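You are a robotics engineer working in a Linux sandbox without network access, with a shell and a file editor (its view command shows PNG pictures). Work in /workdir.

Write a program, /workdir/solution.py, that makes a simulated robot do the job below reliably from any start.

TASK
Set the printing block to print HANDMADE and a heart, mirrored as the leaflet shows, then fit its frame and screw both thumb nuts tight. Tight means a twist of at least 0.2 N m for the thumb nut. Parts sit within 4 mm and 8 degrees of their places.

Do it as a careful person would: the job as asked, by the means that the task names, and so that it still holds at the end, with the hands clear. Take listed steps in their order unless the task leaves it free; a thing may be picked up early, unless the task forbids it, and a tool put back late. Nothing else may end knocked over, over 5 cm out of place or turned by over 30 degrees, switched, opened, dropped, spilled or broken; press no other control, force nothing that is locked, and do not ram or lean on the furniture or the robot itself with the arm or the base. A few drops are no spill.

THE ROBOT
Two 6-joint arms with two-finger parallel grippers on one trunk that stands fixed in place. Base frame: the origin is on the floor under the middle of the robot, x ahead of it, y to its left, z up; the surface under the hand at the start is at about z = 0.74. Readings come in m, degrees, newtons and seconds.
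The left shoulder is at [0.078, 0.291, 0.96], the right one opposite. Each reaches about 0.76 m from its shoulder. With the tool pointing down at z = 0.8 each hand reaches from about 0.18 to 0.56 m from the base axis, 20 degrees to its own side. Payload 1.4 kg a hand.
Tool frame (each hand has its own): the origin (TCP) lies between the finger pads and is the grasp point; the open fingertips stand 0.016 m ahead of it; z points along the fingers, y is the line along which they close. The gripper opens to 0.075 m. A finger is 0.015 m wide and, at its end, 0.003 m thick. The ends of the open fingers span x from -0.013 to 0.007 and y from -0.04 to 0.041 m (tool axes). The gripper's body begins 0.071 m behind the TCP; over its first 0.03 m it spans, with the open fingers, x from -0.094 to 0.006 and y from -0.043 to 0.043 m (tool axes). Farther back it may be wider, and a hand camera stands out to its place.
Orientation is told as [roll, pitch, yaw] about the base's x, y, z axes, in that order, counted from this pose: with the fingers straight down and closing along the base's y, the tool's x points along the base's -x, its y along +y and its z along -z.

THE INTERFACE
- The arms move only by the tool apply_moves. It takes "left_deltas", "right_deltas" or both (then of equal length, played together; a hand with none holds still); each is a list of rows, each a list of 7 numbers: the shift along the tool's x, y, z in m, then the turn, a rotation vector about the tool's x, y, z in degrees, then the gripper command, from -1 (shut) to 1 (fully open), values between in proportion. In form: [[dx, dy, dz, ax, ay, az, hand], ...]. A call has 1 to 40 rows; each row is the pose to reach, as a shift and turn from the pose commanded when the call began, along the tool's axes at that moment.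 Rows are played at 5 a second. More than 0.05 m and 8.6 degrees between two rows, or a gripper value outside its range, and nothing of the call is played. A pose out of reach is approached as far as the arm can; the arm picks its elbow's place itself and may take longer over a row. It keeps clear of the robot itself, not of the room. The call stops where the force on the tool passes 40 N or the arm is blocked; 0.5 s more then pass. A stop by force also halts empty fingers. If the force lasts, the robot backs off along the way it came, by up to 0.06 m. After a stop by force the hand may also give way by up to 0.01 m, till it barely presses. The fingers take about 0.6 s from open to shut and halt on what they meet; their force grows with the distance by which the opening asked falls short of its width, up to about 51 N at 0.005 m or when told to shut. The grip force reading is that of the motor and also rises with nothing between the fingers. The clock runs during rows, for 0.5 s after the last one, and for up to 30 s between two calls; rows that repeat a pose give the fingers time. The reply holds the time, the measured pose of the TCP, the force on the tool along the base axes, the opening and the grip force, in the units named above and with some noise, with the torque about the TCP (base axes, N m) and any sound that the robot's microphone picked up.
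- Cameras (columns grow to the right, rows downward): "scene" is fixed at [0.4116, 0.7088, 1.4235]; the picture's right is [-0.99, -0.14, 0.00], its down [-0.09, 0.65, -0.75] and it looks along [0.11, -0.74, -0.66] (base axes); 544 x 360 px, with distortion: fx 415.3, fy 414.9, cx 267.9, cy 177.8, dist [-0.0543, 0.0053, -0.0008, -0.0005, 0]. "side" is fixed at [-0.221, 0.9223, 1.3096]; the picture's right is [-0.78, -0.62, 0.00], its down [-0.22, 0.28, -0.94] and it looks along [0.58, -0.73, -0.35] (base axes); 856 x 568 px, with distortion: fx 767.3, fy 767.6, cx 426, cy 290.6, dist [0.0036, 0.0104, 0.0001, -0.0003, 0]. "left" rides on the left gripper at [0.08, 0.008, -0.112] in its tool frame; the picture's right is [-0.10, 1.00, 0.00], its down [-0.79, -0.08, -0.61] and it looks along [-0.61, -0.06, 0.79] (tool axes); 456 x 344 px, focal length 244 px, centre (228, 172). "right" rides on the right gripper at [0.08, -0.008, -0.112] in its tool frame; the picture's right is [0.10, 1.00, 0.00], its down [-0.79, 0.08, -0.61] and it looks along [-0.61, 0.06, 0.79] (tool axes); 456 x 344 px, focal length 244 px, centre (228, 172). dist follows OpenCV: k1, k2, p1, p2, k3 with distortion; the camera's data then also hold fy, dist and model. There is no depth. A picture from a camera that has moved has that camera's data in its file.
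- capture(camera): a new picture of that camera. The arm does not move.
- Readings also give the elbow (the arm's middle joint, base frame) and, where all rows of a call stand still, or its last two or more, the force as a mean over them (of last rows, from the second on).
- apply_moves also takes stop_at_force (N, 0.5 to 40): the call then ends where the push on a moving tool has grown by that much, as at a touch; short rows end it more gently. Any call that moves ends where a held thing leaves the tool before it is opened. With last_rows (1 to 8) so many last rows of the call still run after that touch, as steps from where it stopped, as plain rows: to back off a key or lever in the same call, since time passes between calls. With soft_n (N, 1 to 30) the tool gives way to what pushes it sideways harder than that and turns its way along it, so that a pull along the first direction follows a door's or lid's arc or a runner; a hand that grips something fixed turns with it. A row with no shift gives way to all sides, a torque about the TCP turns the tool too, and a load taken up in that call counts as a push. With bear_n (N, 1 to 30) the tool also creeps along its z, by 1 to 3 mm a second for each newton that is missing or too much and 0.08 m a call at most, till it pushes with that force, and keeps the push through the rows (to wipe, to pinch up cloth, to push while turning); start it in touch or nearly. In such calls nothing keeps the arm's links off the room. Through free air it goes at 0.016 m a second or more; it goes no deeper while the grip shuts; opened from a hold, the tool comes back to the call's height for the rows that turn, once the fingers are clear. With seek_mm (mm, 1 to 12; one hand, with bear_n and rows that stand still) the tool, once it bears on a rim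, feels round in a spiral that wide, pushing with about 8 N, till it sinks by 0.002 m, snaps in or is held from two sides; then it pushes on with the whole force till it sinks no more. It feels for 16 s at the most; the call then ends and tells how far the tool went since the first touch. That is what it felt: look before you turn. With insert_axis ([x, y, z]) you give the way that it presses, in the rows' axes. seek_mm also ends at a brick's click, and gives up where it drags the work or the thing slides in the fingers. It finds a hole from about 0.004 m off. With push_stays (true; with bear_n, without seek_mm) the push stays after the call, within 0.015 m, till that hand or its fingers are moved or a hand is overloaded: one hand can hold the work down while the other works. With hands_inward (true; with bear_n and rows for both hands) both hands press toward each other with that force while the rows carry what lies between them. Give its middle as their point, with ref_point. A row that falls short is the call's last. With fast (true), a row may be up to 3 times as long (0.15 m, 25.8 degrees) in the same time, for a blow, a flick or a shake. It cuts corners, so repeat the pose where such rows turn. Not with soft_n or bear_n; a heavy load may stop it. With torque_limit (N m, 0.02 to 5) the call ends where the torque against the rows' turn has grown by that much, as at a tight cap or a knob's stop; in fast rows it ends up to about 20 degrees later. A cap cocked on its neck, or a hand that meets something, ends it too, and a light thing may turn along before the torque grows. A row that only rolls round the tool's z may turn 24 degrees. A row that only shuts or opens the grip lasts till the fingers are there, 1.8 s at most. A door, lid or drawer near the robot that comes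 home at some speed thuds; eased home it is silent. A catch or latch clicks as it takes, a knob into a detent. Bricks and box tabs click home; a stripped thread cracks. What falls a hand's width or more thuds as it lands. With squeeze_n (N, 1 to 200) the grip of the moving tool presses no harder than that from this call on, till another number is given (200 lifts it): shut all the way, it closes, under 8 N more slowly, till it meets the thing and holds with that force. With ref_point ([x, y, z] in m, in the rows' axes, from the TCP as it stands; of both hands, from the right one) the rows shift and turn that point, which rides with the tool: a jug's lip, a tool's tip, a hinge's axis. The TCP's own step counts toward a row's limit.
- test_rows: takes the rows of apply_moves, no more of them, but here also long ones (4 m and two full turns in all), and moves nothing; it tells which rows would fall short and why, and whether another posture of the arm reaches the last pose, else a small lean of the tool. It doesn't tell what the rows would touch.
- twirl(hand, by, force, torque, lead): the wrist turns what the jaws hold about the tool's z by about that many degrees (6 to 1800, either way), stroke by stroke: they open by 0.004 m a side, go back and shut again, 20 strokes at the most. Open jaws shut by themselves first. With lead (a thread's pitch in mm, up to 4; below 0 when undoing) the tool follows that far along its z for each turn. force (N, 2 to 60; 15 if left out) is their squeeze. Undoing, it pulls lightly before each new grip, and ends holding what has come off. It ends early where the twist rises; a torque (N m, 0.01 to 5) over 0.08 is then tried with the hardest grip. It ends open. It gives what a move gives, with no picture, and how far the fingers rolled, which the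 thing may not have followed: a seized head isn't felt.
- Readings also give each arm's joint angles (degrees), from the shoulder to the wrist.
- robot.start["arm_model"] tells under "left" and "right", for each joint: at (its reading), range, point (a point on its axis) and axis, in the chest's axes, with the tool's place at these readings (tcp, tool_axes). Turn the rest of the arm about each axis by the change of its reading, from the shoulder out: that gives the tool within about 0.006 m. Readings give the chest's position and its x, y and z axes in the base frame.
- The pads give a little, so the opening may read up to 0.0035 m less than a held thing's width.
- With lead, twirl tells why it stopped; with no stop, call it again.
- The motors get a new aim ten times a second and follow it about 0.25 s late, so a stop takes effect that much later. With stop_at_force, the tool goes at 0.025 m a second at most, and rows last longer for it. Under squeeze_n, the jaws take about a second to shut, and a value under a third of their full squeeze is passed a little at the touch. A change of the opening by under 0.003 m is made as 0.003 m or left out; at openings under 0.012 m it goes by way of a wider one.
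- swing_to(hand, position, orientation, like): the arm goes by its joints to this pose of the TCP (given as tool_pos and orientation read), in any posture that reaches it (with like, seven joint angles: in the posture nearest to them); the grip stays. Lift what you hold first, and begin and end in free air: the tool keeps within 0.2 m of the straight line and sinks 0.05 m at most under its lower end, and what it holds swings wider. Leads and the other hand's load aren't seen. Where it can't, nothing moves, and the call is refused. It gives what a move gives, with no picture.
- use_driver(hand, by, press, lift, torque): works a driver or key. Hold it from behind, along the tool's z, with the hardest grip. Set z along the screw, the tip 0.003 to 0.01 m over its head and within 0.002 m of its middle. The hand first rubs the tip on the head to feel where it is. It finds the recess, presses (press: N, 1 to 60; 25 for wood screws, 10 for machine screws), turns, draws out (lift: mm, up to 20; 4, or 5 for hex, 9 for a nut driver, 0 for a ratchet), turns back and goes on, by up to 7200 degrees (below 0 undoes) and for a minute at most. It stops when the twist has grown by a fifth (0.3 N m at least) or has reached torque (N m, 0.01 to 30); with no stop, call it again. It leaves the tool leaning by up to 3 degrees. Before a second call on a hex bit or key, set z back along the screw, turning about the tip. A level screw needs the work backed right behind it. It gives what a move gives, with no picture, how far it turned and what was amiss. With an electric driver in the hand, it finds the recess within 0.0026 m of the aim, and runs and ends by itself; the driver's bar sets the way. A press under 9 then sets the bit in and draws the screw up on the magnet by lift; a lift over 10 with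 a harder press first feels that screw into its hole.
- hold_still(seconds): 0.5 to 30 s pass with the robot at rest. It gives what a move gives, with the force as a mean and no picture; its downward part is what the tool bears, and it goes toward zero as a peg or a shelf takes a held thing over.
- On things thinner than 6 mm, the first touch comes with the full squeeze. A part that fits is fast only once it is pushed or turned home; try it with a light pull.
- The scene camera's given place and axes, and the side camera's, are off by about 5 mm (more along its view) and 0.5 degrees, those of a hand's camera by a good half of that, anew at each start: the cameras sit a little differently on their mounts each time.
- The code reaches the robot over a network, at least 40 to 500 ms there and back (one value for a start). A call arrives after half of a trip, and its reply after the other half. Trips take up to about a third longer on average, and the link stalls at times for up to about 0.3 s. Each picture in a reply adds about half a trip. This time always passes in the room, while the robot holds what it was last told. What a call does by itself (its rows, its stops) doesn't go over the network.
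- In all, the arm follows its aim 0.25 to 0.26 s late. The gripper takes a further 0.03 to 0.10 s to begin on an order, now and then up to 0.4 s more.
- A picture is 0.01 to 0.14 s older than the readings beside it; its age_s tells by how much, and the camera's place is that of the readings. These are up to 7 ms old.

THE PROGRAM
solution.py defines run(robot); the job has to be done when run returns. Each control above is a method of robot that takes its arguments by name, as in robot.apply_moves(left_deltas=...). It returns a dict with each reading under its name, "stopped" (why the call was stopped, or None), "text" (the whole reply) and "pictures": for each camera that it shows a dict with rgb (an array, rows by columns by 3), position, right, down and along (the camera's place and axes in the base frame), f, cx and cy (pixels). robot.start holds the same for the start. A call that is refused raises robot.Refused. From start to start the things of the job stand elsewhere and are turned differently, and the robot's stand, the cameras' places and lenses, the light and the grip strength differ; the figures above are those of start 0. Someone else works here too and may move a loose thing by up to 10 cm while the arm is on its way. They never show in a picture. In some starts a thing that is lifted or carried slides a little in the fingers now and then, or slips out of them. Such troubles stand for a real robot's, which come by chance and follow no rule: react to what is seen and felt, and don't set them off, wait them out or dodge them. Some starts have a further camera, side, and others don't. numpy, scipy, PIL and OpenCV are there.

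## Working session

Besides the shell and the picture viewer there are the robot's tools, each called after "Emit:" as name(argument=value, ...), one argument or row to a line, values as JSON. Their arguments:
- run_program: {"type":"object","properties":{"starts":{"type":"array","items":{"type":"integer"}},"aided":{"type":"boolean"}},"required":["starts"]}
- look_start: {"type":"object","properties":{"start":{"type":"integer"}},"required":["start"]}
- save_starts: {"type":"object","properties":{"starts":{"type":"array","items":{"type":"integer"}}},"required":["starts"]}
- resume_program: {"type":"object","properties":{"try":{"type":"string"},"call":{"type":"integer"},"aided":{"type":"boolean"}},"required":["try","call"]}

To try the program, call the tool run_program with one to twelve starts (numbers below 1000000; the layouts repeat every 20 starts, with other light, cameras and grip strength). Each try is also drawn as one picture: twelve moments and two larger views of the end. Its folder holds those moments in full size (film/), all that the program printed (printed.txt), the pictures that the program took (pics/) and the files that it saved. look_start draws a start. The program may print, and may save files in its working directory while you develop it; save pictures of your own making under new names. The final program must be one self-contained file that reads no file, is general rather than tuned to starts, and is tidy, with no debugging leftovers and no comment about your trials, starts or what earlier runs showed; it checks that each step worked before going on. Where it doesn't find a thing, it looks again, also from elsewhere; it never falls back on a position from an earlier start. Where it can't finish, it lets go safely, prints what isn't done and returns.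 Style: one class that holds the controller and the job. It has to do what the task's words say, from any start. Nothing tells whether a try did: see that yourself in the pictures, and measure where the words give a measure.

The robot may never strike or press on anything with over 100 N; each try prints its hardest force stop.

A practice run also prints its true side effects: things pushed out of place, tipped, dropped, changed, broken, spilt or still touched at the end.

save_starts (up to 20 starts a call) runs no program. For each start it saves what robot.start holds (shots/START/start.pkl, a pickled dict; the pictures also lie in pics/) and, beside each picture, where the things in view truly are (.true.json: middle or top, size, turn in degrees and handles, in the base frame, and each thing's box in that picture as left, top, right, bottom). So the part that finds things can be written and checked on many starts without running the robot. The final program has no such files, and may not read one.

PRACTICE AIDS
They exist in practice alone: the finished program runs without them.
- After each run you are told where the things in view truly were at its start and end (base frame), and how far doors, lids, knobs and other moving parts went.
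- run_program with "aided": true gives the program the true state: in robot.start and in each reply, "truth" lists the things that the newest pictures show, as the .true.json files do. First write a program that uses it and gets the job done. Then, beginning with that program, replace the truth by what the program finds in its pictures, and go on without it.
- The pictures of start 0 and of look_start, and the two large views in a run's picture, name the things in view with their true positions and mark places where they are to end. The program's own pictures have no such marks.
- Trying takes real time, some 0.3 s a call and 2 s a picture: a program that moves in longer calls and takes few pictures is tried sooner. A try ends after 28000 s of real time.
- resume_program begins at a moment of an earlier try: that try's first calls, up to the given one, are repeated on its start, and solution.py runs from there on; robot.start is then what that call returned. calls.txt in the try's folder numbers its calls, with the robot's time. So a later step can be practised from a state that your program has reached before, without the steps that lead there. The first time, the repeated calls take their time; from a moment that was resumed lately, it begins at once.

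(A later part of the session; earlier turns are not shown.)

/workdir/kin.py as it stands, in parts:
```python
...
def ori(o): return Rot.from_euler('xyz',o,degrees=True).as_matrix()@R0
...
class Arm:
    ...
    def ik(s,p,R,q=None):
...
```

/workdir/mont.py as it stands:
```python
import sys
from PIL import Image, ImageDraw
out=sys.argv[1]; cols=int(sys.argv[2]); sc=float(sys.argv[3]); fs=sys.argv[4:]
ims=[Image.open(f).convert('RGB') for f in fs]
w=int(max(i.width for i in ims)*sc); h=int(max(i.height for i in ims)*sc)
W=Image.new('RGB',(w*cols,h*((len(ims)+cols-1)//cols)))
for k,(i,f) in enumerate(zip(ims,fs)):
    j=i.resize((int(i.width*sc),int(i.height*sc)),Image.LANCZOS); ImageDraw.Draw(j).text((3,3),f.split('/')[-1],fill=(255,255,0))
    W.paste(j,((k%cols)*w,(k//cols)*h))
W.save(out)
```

```bash
cd /workdir && cat > t4.py <<'EOF'
exec(open('dev.py').read())
exec(open('kin.py').read())
import matplotlib; matplotlib.use('Agg')
EOF
python3 t4.py 2>&1 | tail -1; cat > t4.py <<'EOF'
exec(open('dev.py').read())
exec(open('kin.py').read())
U=[0,1,3,4,5,6]
for run in ('004_start0','004_start8'):
    D=pickle.load(open(f'runs/{run}/log.pkl','rb')); A=Arm(D['start'],'left')
    for j in range(6):
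        L=[e for e in D['log'] if e['kind']=='move' and e['tag']==f'st{j}']
        c=[];m=[];pe=[]
        for e in L:
            q=np.radians(np.array(e['r']['left_joint angles'])[U]); qc=A.ik(*e['cmd'],q)[0]
            qm=A.ik(np.array(e['r']['left_tool_pos']),ori(e['r']['left_orientation']),q)[0]
            c.append(qc); m.append(q); pe.append(np.array(e['r']['left_tool_pos'])-e['cmd'][0])
        c=np.degrees(c); m=np.degrees(m)
        print(run[-1],j,'cmd',c[:,j]-c[4,j]); print('    err',m[:,j]-c[:,j]); 
        if run[-1]=='8': print('    others sd',(m-c).std(0),'mean',(m-c).mean(0))
print(L[-1]['r']['text'])
EOF
python3 t4.py; head -50 runs/005_start8/printed.txt | cut -c1-170
```

```text
ModuleNotFoundError: No module named 'matplotlib'
0 0 cmd [ 1.2  0.9  0.6  0.3  0.  -0.3 -0.6 -0.9 -1.2 -0.9 -0.6 -0.3  0.   0.3  0.6  0.9  1.2 -0. ]
    err [ 0.09  0.09  0.09  0.09 -0.01  0.19 -0.11 -0.01  0.19 -0.01 -0.01 -0.11 -0.11 -0.01 -0.01 -0.11 -0.21 -0.01]
0 1 cmd [ 1.2  0.9  0.6  0.3  0.  -0.3 -0.6 -0.9 -1.2 -0.9 -0.6 -0.3  0.   0.3  0.6  0.9  1.2 -0. ]
    err [ 0.04  0.24  0.54  0.24  0.54  0.64  0.34  0.54  0.34  0.04 -0.16 -0.26 -0.06 -0.16 -0.16 -0.16 -0.26  0.64]
0 2 cmd [ 2.   1.5  1.   0.5  0.  -0.5 -1.  -1.5 -2.  -1.5 -1.  -0.5 -0.   0.5  1.   1.5  2.  -0. ]
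    err [-0.39  0.01 -0.19 -0.29  0.21 -0.29  0.01 -0.39 -0.49 -0.49 -0.49 -0.39 -0.79 -0.29 -0.69 -0.39 -0.79 -0.89]
0 3 cmd [ 3.    2.25  1.5   0.75  0.   -0.75 -1.5  -2.25 -3.   -2.25 -1.5  -0.75  0.    0.75  1.5   2.25  3.    0.  ]
    err [ 0.28  0.93  0.88  0.93  0.88  0.73  0.48  0.83  0.58 -0.17 -0.12  0.03 -0.52 -0.07  0.08  0.13 -0.32  0.38]
0 4 cmd [ 3.    2.25  1.5   0.75  0.   -0.75 -1.5  -2.25 -3.   -2.25 -1.5  -0.75  0.    0.75  1.5   2.25  3.    0.  ]
    err [-0.48  0.17  0.22  0.27  0.32  0.37  0.52  0.37  0.42 -0.23 -0.48 -0.63 -0.28 -0.63 -0.38 -0.53 -0.18  0.32]
0 5 cmd [ 3.    2.25  1.5   0.75  0.   -0.75 -1.5  -2.25 -3.   -2.25 -1.5  -0.75 -0.    0.75  1.5   2.25  3.   -0.  ]
    err [-0.16  0.39  0.64  0.59  0.74  0.39  0.54  0.59  0.44 -0.21 -0.46 -0.61 -0.66 -0.61 -0.36 -0.51 -0.66  0.24]
8 0 cmd [ 1.2  0.9  0.6  0.3  0.  -0.3 -0.6 -0.9 -1.2 -0.9 -0.6 -0.3 -0.   0.3  0.6  0.9  1.2 -0. ]
    err [-0.25 -0.15 -0.15 -0.15 -0.15 -0.05 -0.05 -0.05 -0.05 -0.15 -0.15 -0.15  0.05 -0.05 -0.05 -0.05 -0.25  0.15]
    others sd [0.1  0.02 0.2  0.02 0.06 0.12] mean [-0.09 -0.11  0.03 -0.02  0.29  0.06]
8 1 cmd [ 1.2  0.9  0.6  0.3  0.  -0.3 -0.6 -0.9 -1.2 -0.9 -0.6 -0.3 -0.   0.3  0.6  0.9  1.2  0. ]
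    err [-0.31 -0.11  0.19  0.09  0.39  0.29  0.49  0.29 -0.01 -0.21 -0.51 -0.51 -0.41 -0.31 -0.61 -0.41 -0.31 -0.01]
    others sd [0.07 0.33 0.22 0.15 0.04 0.  ] mean [ 0.09 -0.11  0.27 -0.18  0.26  0.02]
8 2 cmd [ 2.   1.5  1.   0.5  0.  -0.5 -1.  -1.5 -2.  -1.5 -1.  -0.5  0.   0.5  1.   1.5  2.  -0. ]
    err [ 0.21 -0.19  0.11 -0.09 -0.19  0.01  0.01 -0.09 -0.19  0.21 -0.29  0.31  0.11 -0.09  0.21  0.11  0.11  0.11]
    others sd [0.06 0.05 0.17 0.12 0.04 0.  ] mean [0.1  0.06 0.02 0.01 0.26 0.02]
8 3 cmd [ 3.    2.25  1.5   0.75  0.   -0.75 -1.5  -2.25 -3.   -2.25 -1.5  -0.75 -0.    0.75  1.5   2.25  3.   -0.  ]
    err [-0.52  0.13  0.58  0.63  0.48  0.73 -0.02  0.63  0.58 -0.37 -0.32 -0.27 -0.82 -0.47 -0.12 -0.37 -0.22  0.18]
    others sd [0.06 0.06 0.25 0.47 0.05 0.  ] mean [ 0.02 -0.06  0.15  0.03  0.23  0.02]
8 4 cmd [ 3.    2.25  1.5   0.75  0.   -0.75 -1.5  -2.25 -3.   -2.25 -1.5  -0.75  0.    0.75  1.5   2.25  3.    0.  ]
    err [-0.31  0.24  0.49  0.54  0.59  0.54  0.49  0.74  0.39 -0.16 -0.41 -0.56 -0.51 -0.56 -0.51 -0.56 -0.51  0.49]
    others sd [0.04 0.06 0.26 0.1  0.49 0.  ] mean [ 0.04 -0.1   0.16  0.04  0.03  0.02]
8 5 cmd [ 3.    2.25  1.5   0.75  0.   -0.75 -1.5  -2.25 -3.   -2.25 -1.5  -0.75 -0.    0.75  1.5   2.25  3.   -0.  ]
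    err [-0.38  0.37  0.62  0.47  0.42  0.77  0.62  0.67  0.42 -0.23 -0.58 -0.73 -0.38 -0.73 -0.38 -0.63 -0.68  0.42]
    others sd [0.08 0.09 0.24 0.1  0.07 0.55] mean [-0.03 -0.09  0.15 -0.03  0.34  0.01]
clock: 145.9
left_tool_pos: [0.487, 0.1202, 0.8242]
left_orientation: [-0.1, -9.6, -89.5]
left_contact_force: [-2.4, 1.6, -0.5]
left_mean force: [-1.42, -0.08, -1.25]
left_ft_torque: [0.0, -0.02, 0.06]
left_opening: 0.0749
left_grip_force: 0.0
left_joint angles: [24.6, 49.4, 0.0, 68.6, 57.9, 81.2, -64.7]
left_elbow: [0.261, 0.208, 1.132]
right_tool_pos: [0.2853, -0.4214, 0.9709]
right_orientation: [-0.4, 0.4, -0.5]
right_contact_force: [-0.5, -0.2, 0.0]
right_mean force: [-0.13, 0.24, -0.12]
right_ft_torque: [0.0, 0.0, -0.01]
right_opening: 0.0749
right_grip_force: 0.1
right_joint angles: [-24.0, 5.4, 0.0, 101.1, 73.8, 90.5, -23.5]
right_elbow: [0.101, -0.3181, 1.223]
left joints allow a turn about the tool's z of: [50.0, -190.0]
chest position: [0.0001, 0.0, 0.9601]
chest axes: [[1.0, 0.0, 0.0], [0.0, 1.0, 0.0], [0.0, 0.0, 1.0]]
still 12.0 [0.4 1.3 2.4] [ 0.6  -0.29  0.85] [-6.9, 2.7, -0.5] [-7.4, 3.03, 0.27] 0.0749 0.2 None
still 12.8 [0.5 1.2 2.4] [ 0.6  -0.29  0.85] [-7.0, 3.4, 0.8] [-6.78, 3.22, 0.13] 0.0749 0.1 None
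still 13.6 [0.5 1.2 2.4] [ 0.6  -0.29  0.85] [-5.8, 3.3, 0.1] [-6.82, 3.15, 0.23] 0.0749 0.1 None
still 14.4 [0.5 1.2 2.4] [ 0.6  -0.29  0.85] [-6.1, 3.1, 0.5] [-5.94, 2.8, 0.29] 0.0749 0.0 None
still 15.2 [0.6 1.1 2.4] [ 0.6  -0.29  0.85] [-5.5, 2.9, 0.2] [-5.82, 2.71, 0.6] 0.0749 0.0 None
still 15.9 [0.6 1.1 2.3] [ 0.6  -0.29  0.85] [-6.0, 2.8, 0.0] [-5.52, 2.62, 0.23] 0.0749 0.0 None
still 16.7 [0.6 1.1 2.3] [ 0.6  -0.29  0.75] [-5.0, 2.1, 0.8] [-5.09, 2.43, 0.77] 0.0749 0.0 None
still 17.5 [0.6 1.1 2.3] [ 0.6  -0.29  0.75] [-4.9, 2.1, 0.8] [-5.12, 2.45, 0.66] 0.0749 0.1 None
still 18.3 [0.6 1.  2.3] [ 0.6  -0.29  0.75] [-4.0, 3.0, -0.2] [-4.84, 2.56, 0.88] 0.0749 0.0 None
still 19.1 [0.7 1.  2.3] [ 0.6  -0.29  0.75] [-3.9, 1.9, 1.1] [-4.52, 2.1, 0.65] 0.0749 0.1 None
still 19.9 [0.7 1.  2.3] [ 0.6  -0.29  0.75] [-4.2, 1.0, 1.6] [-4.35, 2.3, 0.4] 0.0749 0.0 None
still 20.7 [0.7 1.  2.2] [ 0.6  -0.29  0.75] [-4.2, 1.3, 0.5] [-3.99, 1.85, 0.44] 0.0749 0.0 None
hold 23.2 [0.7 0.9 2.2] [ 0.6  -0.29  0.75] [-3.7, 1.6, 0.4] [-3.76, 1.8, 0.58] 0.0749 0.1 None
hold 25.8 [0.7 0.9 2.1] [ 0.6  -0.29  0.75] [-3.6, 1.1, -0.3] [-3.3, 1.4, 0.67] 0.0749 0.0 None
hold 28.4 [0.7 0.9 2. ] [ 0.6  -0.29  0.75] [-2.3, 0.7, 1.4] [-2.86, 1.18, 0.62] 0.0749 0.0 None
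hold 31.0 [0.8 0.9 1.8] [ 0.6  -0.19  0.73] [-2.3, 1.0, 1.0] [-2.59, 1.11, 0.64] 0.0749 0.1 None
hold 33.6 [0.8 0.9 1.7] [ 0.6  -0.19  0.73] [-2.2, 1.3, 0.6] [-2.21, 1.05, 0.44] 0.0749 0.1 None
hold 36.1 [0.8 0.9 1.6] [ 0.6  -0.19  0.73] [-1.9, 0.0, 1.3] [-2.06, 0.88, 0.66] 0.0749 0.2 None
down 38.9 [-0.5  1.3  2.3] [ 0.6  -0.09  0.72] [-0.4, -0.2, 2.6] None 0.0749 0.0 None
down 41.7 [0.8 1.5 2.8] [ 0.6  -0.09  0.82] [-0.4, -0.2, 2.3] None 0.0749 0.1 None
down 44.5 [0.2 1.7 2.7] [0.6 0.  0.8] [-0.2, 0.7, 1.5] None 0.0749 0.0 None
down 47.3 [-0.1  1.7  3. ] [ 0.5  -0.19  0.73] [0.0, 0.1, 3.1] None 0.0749 0.1 None
down 50.1 [0.5 1.8 3.3] [ 0.5  -0.1   0.72] [-0.9, 0.0, 2.9] None 0.0749 0.1 None
down 52.8 [0.2 0.8 1.9] [ 0.5  -0.1   0.62] [-2.1, 0.3, 2.0] None 0.0749 0.0 None
down 55.6 [0.2 1.6 2.2] [ 0.5  -0.1   0.62] [-0.8, 0.4, 2.2] None 0.0749 0.0 None
down 58.4 [0.4 1.9 2.1] [ 0.5  -0.1   0.72] [-0.7, -0.2, 1.8] None 0.0749 0.2 None
down 61.2 [1.1 1.3 2.4] [ 0.5  -0.1   0.62] [-0.9, -0.3, 2.2] None 0.0749 0.0 None
down 64.0 [-0.1  1.4  3. ] [ 0.5  -0.1   0.62] [-0.3, 0.6, 1.9] None 0.0749 0.1 None
down 66.7 [0.5 1.  2.9] [ 0.5  -0.1   0.62] [-1.3, 0.3, 3.3] None 0.0749 0.0 None
down 69.5 [0.4 1.3 2.2] [ 0.4  -0.1   0.62] [-0.7, 0.0, 2.1] None 0.0749 0.1 None
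z 0.798 72.7 [0.7 0.5 3.7] [0.5  0.1  0.58] [-2.4, 0.1, 1.9] [-1.65, 0.0, 1.92] 0.0 39.5 None
z 0.795 74.1 [0.5 0.4 2.5] [0.5  0.1  0.58] [0.3, -0.8, 1.3] [-0.56, -0.26, 2.2] 0.0 39.3 None
z 0.792 75.5 [1.3 0.3 3.1] [0.4 0.  0.6] [-1.2, 0.8, 3.3] [-0.99, 0.37, 2.16] 0.0 39.2 None
z 0.789 76.9 [0.9 0.6 3.1] [0.4 0.  0.6] [-1.0, 0.3, 3.3] [-0.62, -0.01, 2.28] 0.0 39.6 None
z 0.786 78.3 [1.1 0.5 2.4] [0.5  0.1  0.58] [-3.0, 0.6, 1.2] [-3.53, 0.84, 1.92] 0.0 39.7 None
z 0.783 79.7 [0.3 1.  3.5] [0.5  0.1  0.58] [0.9, -1.6, 3.5] [0.27, -0.88, 3.71] 0.0 39.4 None
z 0.780 81.1 [0.3 0.8 5.7] [0.5  0.1  0.58] [-0.7, -0.6, 7.3] [-0.45, -0.36, 6.78] 0.0 40.3 None
z 0.777 82.5 [0.2 0.8 7.7] [0.5  0.1  0.58] [-0.6, -0.4, 11.3] [-0.29, -0.68, 11.24] 0.0 39.6 None
z 0.774 83.8 [ 0.1  0.8 10. ] [0.5  0.1  0.58] [1.1, -0.9, 15.7] [0.52, -0.84, 15.43] 0.0 39.1 None
z 0.771 85.2 [-0.1  1.  12.4] [0.5  0.1  0.58] [1.2, -2.0, 19.3] [1.11, -1.64, 19.46] 0.0 39.2 None
z 0.768 86.6 [-0.2  1.2 14.7] [0.6  0.1  0.58] [0.1, -1.1, 23.5] [0.15, -1.38, 22.92] 0.0 39.7 None
dx 0.003 93.2 [ 0.2  1.6 -1.1] [ 0.5   0.1  -0.32] [4.8, -0.7, -0.9] [4.8, -1.57, -0.62] 0.0 38.8 None
dx 0.006 94.6 [ 0.1  2.2 -2.3] [ 0.5   0.2  -0.33] [7.3, -2.4, -2.9] [7.24, -2.36, -1.98] 0.0 39.1 None
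dx 0.009 96.0 [ 0.   2.6 -2.5] [ 0.5   0.2  -0.33] [7.7, -2.9, -1.4] [7.32, -2.37, -1.87] 0.0 39.3 None
dx 0.012 97.4 [ 0.4  2.6 -1.7] [ 0.4   0.1  -0.32] [6.8, -2.2, -1.7] [7.02, -2.08, -2.0] 0.0 39.1 None
dx 0.015 98.8 [ 2.6  2.5 -1.9] [ 0.3  -0.4  -0.33] [8.0, -1.8, -1.8] [7.61, -1.73, -1.64] 0.0 39.6 None
dx 0.018 100.2 [ 4.1  1.9 -1.4] [ 0.3  -0.79 -0.36] [7.1, -1.0, -1.5] [7.71, -1.73, -0.99] 0.0 39.1 None
dx 0.021 101.6 [ 6.2  1.8 -1.5] [ 0.19 -1.18 -0.39] [7.7, -2.0, -1.1] [7.66, -0.97, -0.7] 0.0 39.7 None
dx 0.024 103.0 [ 7.1  1.5 -0.9] [ 0.29 -1.48 -0.44] [3.3, 1.1, -0.4] [5.63, -0.39, -0.72] 0.0 39.1 None
dx 0.027 104.4 [ 7.6  1.4 -0.4] [ 0.19 -1.68 -0.41] [7.6, -2.2, -0.5] [7.35, -1.61, -0.95] 0.0 39.0 None
```

```bash
cd /workdir
python3 mont.py tmp/a.png 4 0.9 shots/{1,2,3,5,6,7,9,11,13,15,17,19}/pics/000_scene.png; cat shots/3/pics/000_scene.json; python3 - <<'EOF'
import pickle
s=pickle.load(open('/workdir/shots/3/start.pkl','rb'))
print(s.keys()); print({k:(v if k!='rgb' else v.shape) for k,v in s['pictures']['scene'].items()}); print(s['arm_model']['left']); print(s['text'][:1500])
for i in range(20):
    s=pickle.load(open(f'/workdir/shots/{i}/start.pkl','rb')); p=s['pictures']
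    print(i,list(p),p['scene']['position'],p['scene']['rgb'].shape,round(p['scene']['f']),p['left']['rgb'].shape,round(p['left']['f']),round(p['right']['f']),s['left_tool_pos'],s['right_tool_pos'],s['chest position'])
EOF
```

```text
{"position": [0.8063, 0.6714, 1.8016], "right": [-0.8709, 0.4915, 0.0], "down": [0.3841, 0.6807, -0.6238], "along": [-0.3066, -0.5433, -0.7816], "f": 463.2, "cx": 267.9, "cy": 177.8, "fy": 462.7, "dist": [-0.0543, 0.0053, -0.0008, -0.0005, 0], "model": "radial", "age_s": 0.072}dict_keys(['stopped', 'text', 'clock', 'left_tool_pos', 'left_orientation', 'left_contact_force', 'left_ft_torque', 'left_opening', 'left_grip_force', 'left_joint angles', 'left_elbow', 'right_tool_pos', 'right_orientation', 'right_contact_force', 'right_ft_torque', 'right_opening', 'right_grip_force', 'right_joint angles', 'right_elbow', 'chest position', 'chest axes', 'pictures', 'arm_model'])
{'position': array([0.8063, 0.6714, 1.8016]), 'right': array([-0.8709,  0.4915,  0.    ]), 'down': array([ 0.3841,  0.6807, -0.6238]), 'along': array([-0.3066, -0.5433, -0.7816]), 'f': 463.2, 'cx': 267.9, 'cy': 177.8, 'fy': 462.7, 'dist': array([-0.0543,  0.0053, -0.0008, -0.0005,  0.    ]), 'model': 'radial', 'age_s': 0.072, 'rgb': (360, 544, 3)}
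{'at': [14.61, 18.95, 0.0, 84.48, 76.19, 90.37, 14.1], 'range': [[-148.0, 173.0], [-88.0, 118.0], [0.0, 0.0], [2.0, 175.0], [-88.0, 88.0], [2.0, 178.0], [-118.0, 118.0]], 'point': [[0.06, 0.3, -0.0409], [0.0793, 0.2949, 0.0], [0.0793, 0.2949, 0.0], [0.1623, 0.2733, 0.2497], [0.4064, 0.2097, 0.2511], [0.4451, 0.1996, 0.1774], [0.4072, 0.2098, 0.1418]], 'axis': [[0.0, 0.0, -1.0], [0.2522, 0.9677, 0.0], [0.0, 0.0, 0.0], [0.2522, 0.9677, 0.0], [0.2522, 0.9677, 0.0], [0.9677, -0.2522, 0.0065], [-0.0079, -0.0046, 1.0]], 'slides': [False, False, False, False, False, False, False], 'tcp': [0.3642, 0.2108, 0.0105], 'tool_axes': [[-0.9999, 0.0089, -0.0079], [0.0088, 1.0, 0.0046], [0.0079, 0.0046, -1.0]]}
clock: 0.0
left_tool_pos: [0.364, 0.2109, 0.9707]
left_orientation: [0.3, -0.5, -0.5]
left_contact_force: [-0.9, 0.9, 0.5]
left_ft_torque: [0.02, -0.02, 0.0]
left_opening: 0.075
left_grip_force: 0.1
left_joint angles: [14.6, 19.0, 0.0, 84.5, 76.2, 90.4, 14.1]
left_elbow: [0.1622, 0.2729, 1.21]
right_tool_pos: [0.2659, -0.4526, 0.9689]
right_orientation: [-0.1, 0.6, -0.7]
right_contact_force: [0.5, 0.3, 0.1]
right_ft_torque: [0.0, 0.03, 0.01]
right_opening: 0.075
right_grip_force: 0.0
right_joint angles: [-31.3, 5.1, 0.0, 101.9, 73.5, 90.4, -30.6]
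right_elbow: [0.097, -0.322, 1.2229]
chest position: [0.0002, 0.0001, 0.9601]
chest axes: [[1.0, 0.0, 0.0], [0.0, 1.0, 0.0], [0.0, 0.0, 1.0]]
0 ['scene', 'right', 'left', 'side'] [0.4116 0.7088 1.4235] (360, 544, 3) 415 (344, 456, 3) 244 244 [0.2954, 0.1555, 1.0072] [0.2841, -0.4206, 1.0041] [0.0001, 0.0, 0.96]
1 ['scene', 'right', 'left', 'side'] [-0.032   0.6253  1.9779] (360, 544, 3) 463 (344, 456, 3) 244 244 [0.2493, 0.4772, 0.996] [0.2692, -0.4435, 0.97] [-0.0001, -0.0001, 0.96]
2 ['scene', 'right', 'left', 'side'] [ 0.1102 -0.4649  1.5978] (360, 544, 3) 328 (344, 456, 3) 244 244 [0.2881, 0.1696, 1.0107] [0.2866, -0.4201, 0.9673] [0.0, -0.0001, 0.9599]
3 ['scene', 'right', 'left', 'side'] [0.8063 0.6714 1.8016] (360, 544, 3) 463 (344, 456, 3) 244 244 [0.364, 0.2109, 0.9707] [0.2659, -0.4526, 0.9689] [0.0002, 0.0001, 0.9601]
4 ['scene', 'right', 'left', 'side'] [ 0.0742 -0.3648  1.7144] (360, 544, 3) 463 (344, 456, 3) 244 244 [0.2381, 0.4839, 0.9692] [0.2761, -0.4338, 0.9704] [0.0, -0.0001, 0.9601]
5 ['scene', 'right', 'left', 'side'] [0.6202 0.6579 1.5008] (360, 544, 3) 377 (344, 456, 3) 244 244 [0.3359, 0.2108, 0.9704] [0.2809, -0.434, 0.9692] [0.0001, 0.0002, 0.9602]
6 ['scene', 'right', 'left', 'side'] [0.8146 0.7533 1.7943] (360, 544, 3) 463 (344, 456, 3) 244 244 [0.35, 0.1868, 0.9705] [0.278, -0.4307, 0.9686] [0.0002, 0.0001, 0.9599]
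7 ['scene', 'right', 'left', 'side'] [0.666  0.5197 1.5729] (360, 544, 3) 399 (344, 456, 3) 244 244 [0.3664, 0.2151, 0.9704] [0.2874, -0.4193, 1.0024] [-0.0001, 0.0001, 0.9599]
8 ['scene', 'right', 'left', 'side'] [ 0.1236 -0.483   1.681 ] (360, 544, 3) 345 (344, 456, 3) 244 244 [0.2286, 0.4992, 0.9684] [0.2853, -0.4213, 0.9709] [0.0001, 0.0, 0.9601]
9 ['scene', 'right', 'left', 'side'] [0.6274 0.5829 1.5071] (360, 544, 3) 400 (344, 456, 3) 244 244 [0.3264, 0.2254, 0.9966] [0.2891, -0.4197, 0.9694] [-0.0001, -0.0, 0.9599]
10 ['scene', 'right', 'left', 'side'] [ 0.1647 -0.505   1.5949] (360, 544, 3) 327 (344, 456, 3) 244 244 [0.3276, 0.223, 0.9705] [0.2871, -0.417, 0.9689] [0.0002, -0.0002, 0.9599]
11 ['scene', 'right', 'left', 'side'] [0.3315 0.528  1.6246] (360, 544, 3) 435 (344, 456, 3) 244 244 [0.2821, 0.1793, 1.0178] [0.2839, -0.4227, 0.9673] [0.0001, -0.0, 0.9601]
12 ['scene', 'right', 'left', 'side'] [0.4271 0.6363 1.4507] (360, 544, 3) 400 (344, 456, 3) 244 244 [0.2754, 0.1911, 1.0162] [0.2801, -0.4275, 0.9906] [0.0, -0.0002, 0.96]
13 ['scene', 'right', 'left', 'side'] [0.7166 0.886  1.6401] (360, 544, 3) 463 (344, 456, 3) 244 244 [0.2987, 0.1495, 0.971] [0.2742, -0.4372, 0.9676] [-0.0001, 0.0, 0.9602]
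14 ['scene', 'right', 'left', 'side'] [0.7619 0.6115 1.4064] (360, 544, 3) 431 (344, 456, 3) 244 244 [0.3482, 0.1904, 0.9704] [0.2825, -0.4254, 0.9936] [-0.0002, 0.0002, 0.96]
15 ['scene', 'right', 'left', 'side'] [ 0.1561 -0.4858  1.6053] (360, 544, 3) 328 (344, 456, 3) 244 244 [0.3324, 0.216, 0.9702] [0.2861, -0.4165, 0.9702] [-0.0001, 0.0001, 0.9602]
16 ['scene', 'right', 'left', 'side'] [ 0.1936 -0.4905  1.6402] (360, 544, 3) 463 (344, 456, 3) 244 244 [0.3448, 0.1959, 0.9705] [0.2825, -0.4317, 0.9908] [-0.0001, -0.0001, 0.9599]
17 ['scene', 'right', 'left', 'side'] [0.6772 0.6976 1.3983] (360, 544, 3) 386 (344, 456, 3) 244 244 [0.3434, 0.1976, 0.9704] [0.2822, -0.4274, 0.9987] [0.0003, -0.0001, 0.9601]
18 ['scene', 'right', 'left', 'side'] [0.7773 0.5693 1.5352] (360, 544, 3) 355 (344, 456, 3) 244 244 [0.3389, 0.2032, 0.9706] [0.2783, -0.4359, 0.9993] [-0.0001, -0.0001, 0.9599]
19 ['scene', 'right', 'left', 'side'] [ 0.1784 -0.493   1.6394] (360, 544, 3) 463 (344, 456, 3) 244 244 [0.3026, 0.1408, 0.9973] [0.2718, -0.445, 0.9697] [-0.0002, 0.0, 0.9599]
```

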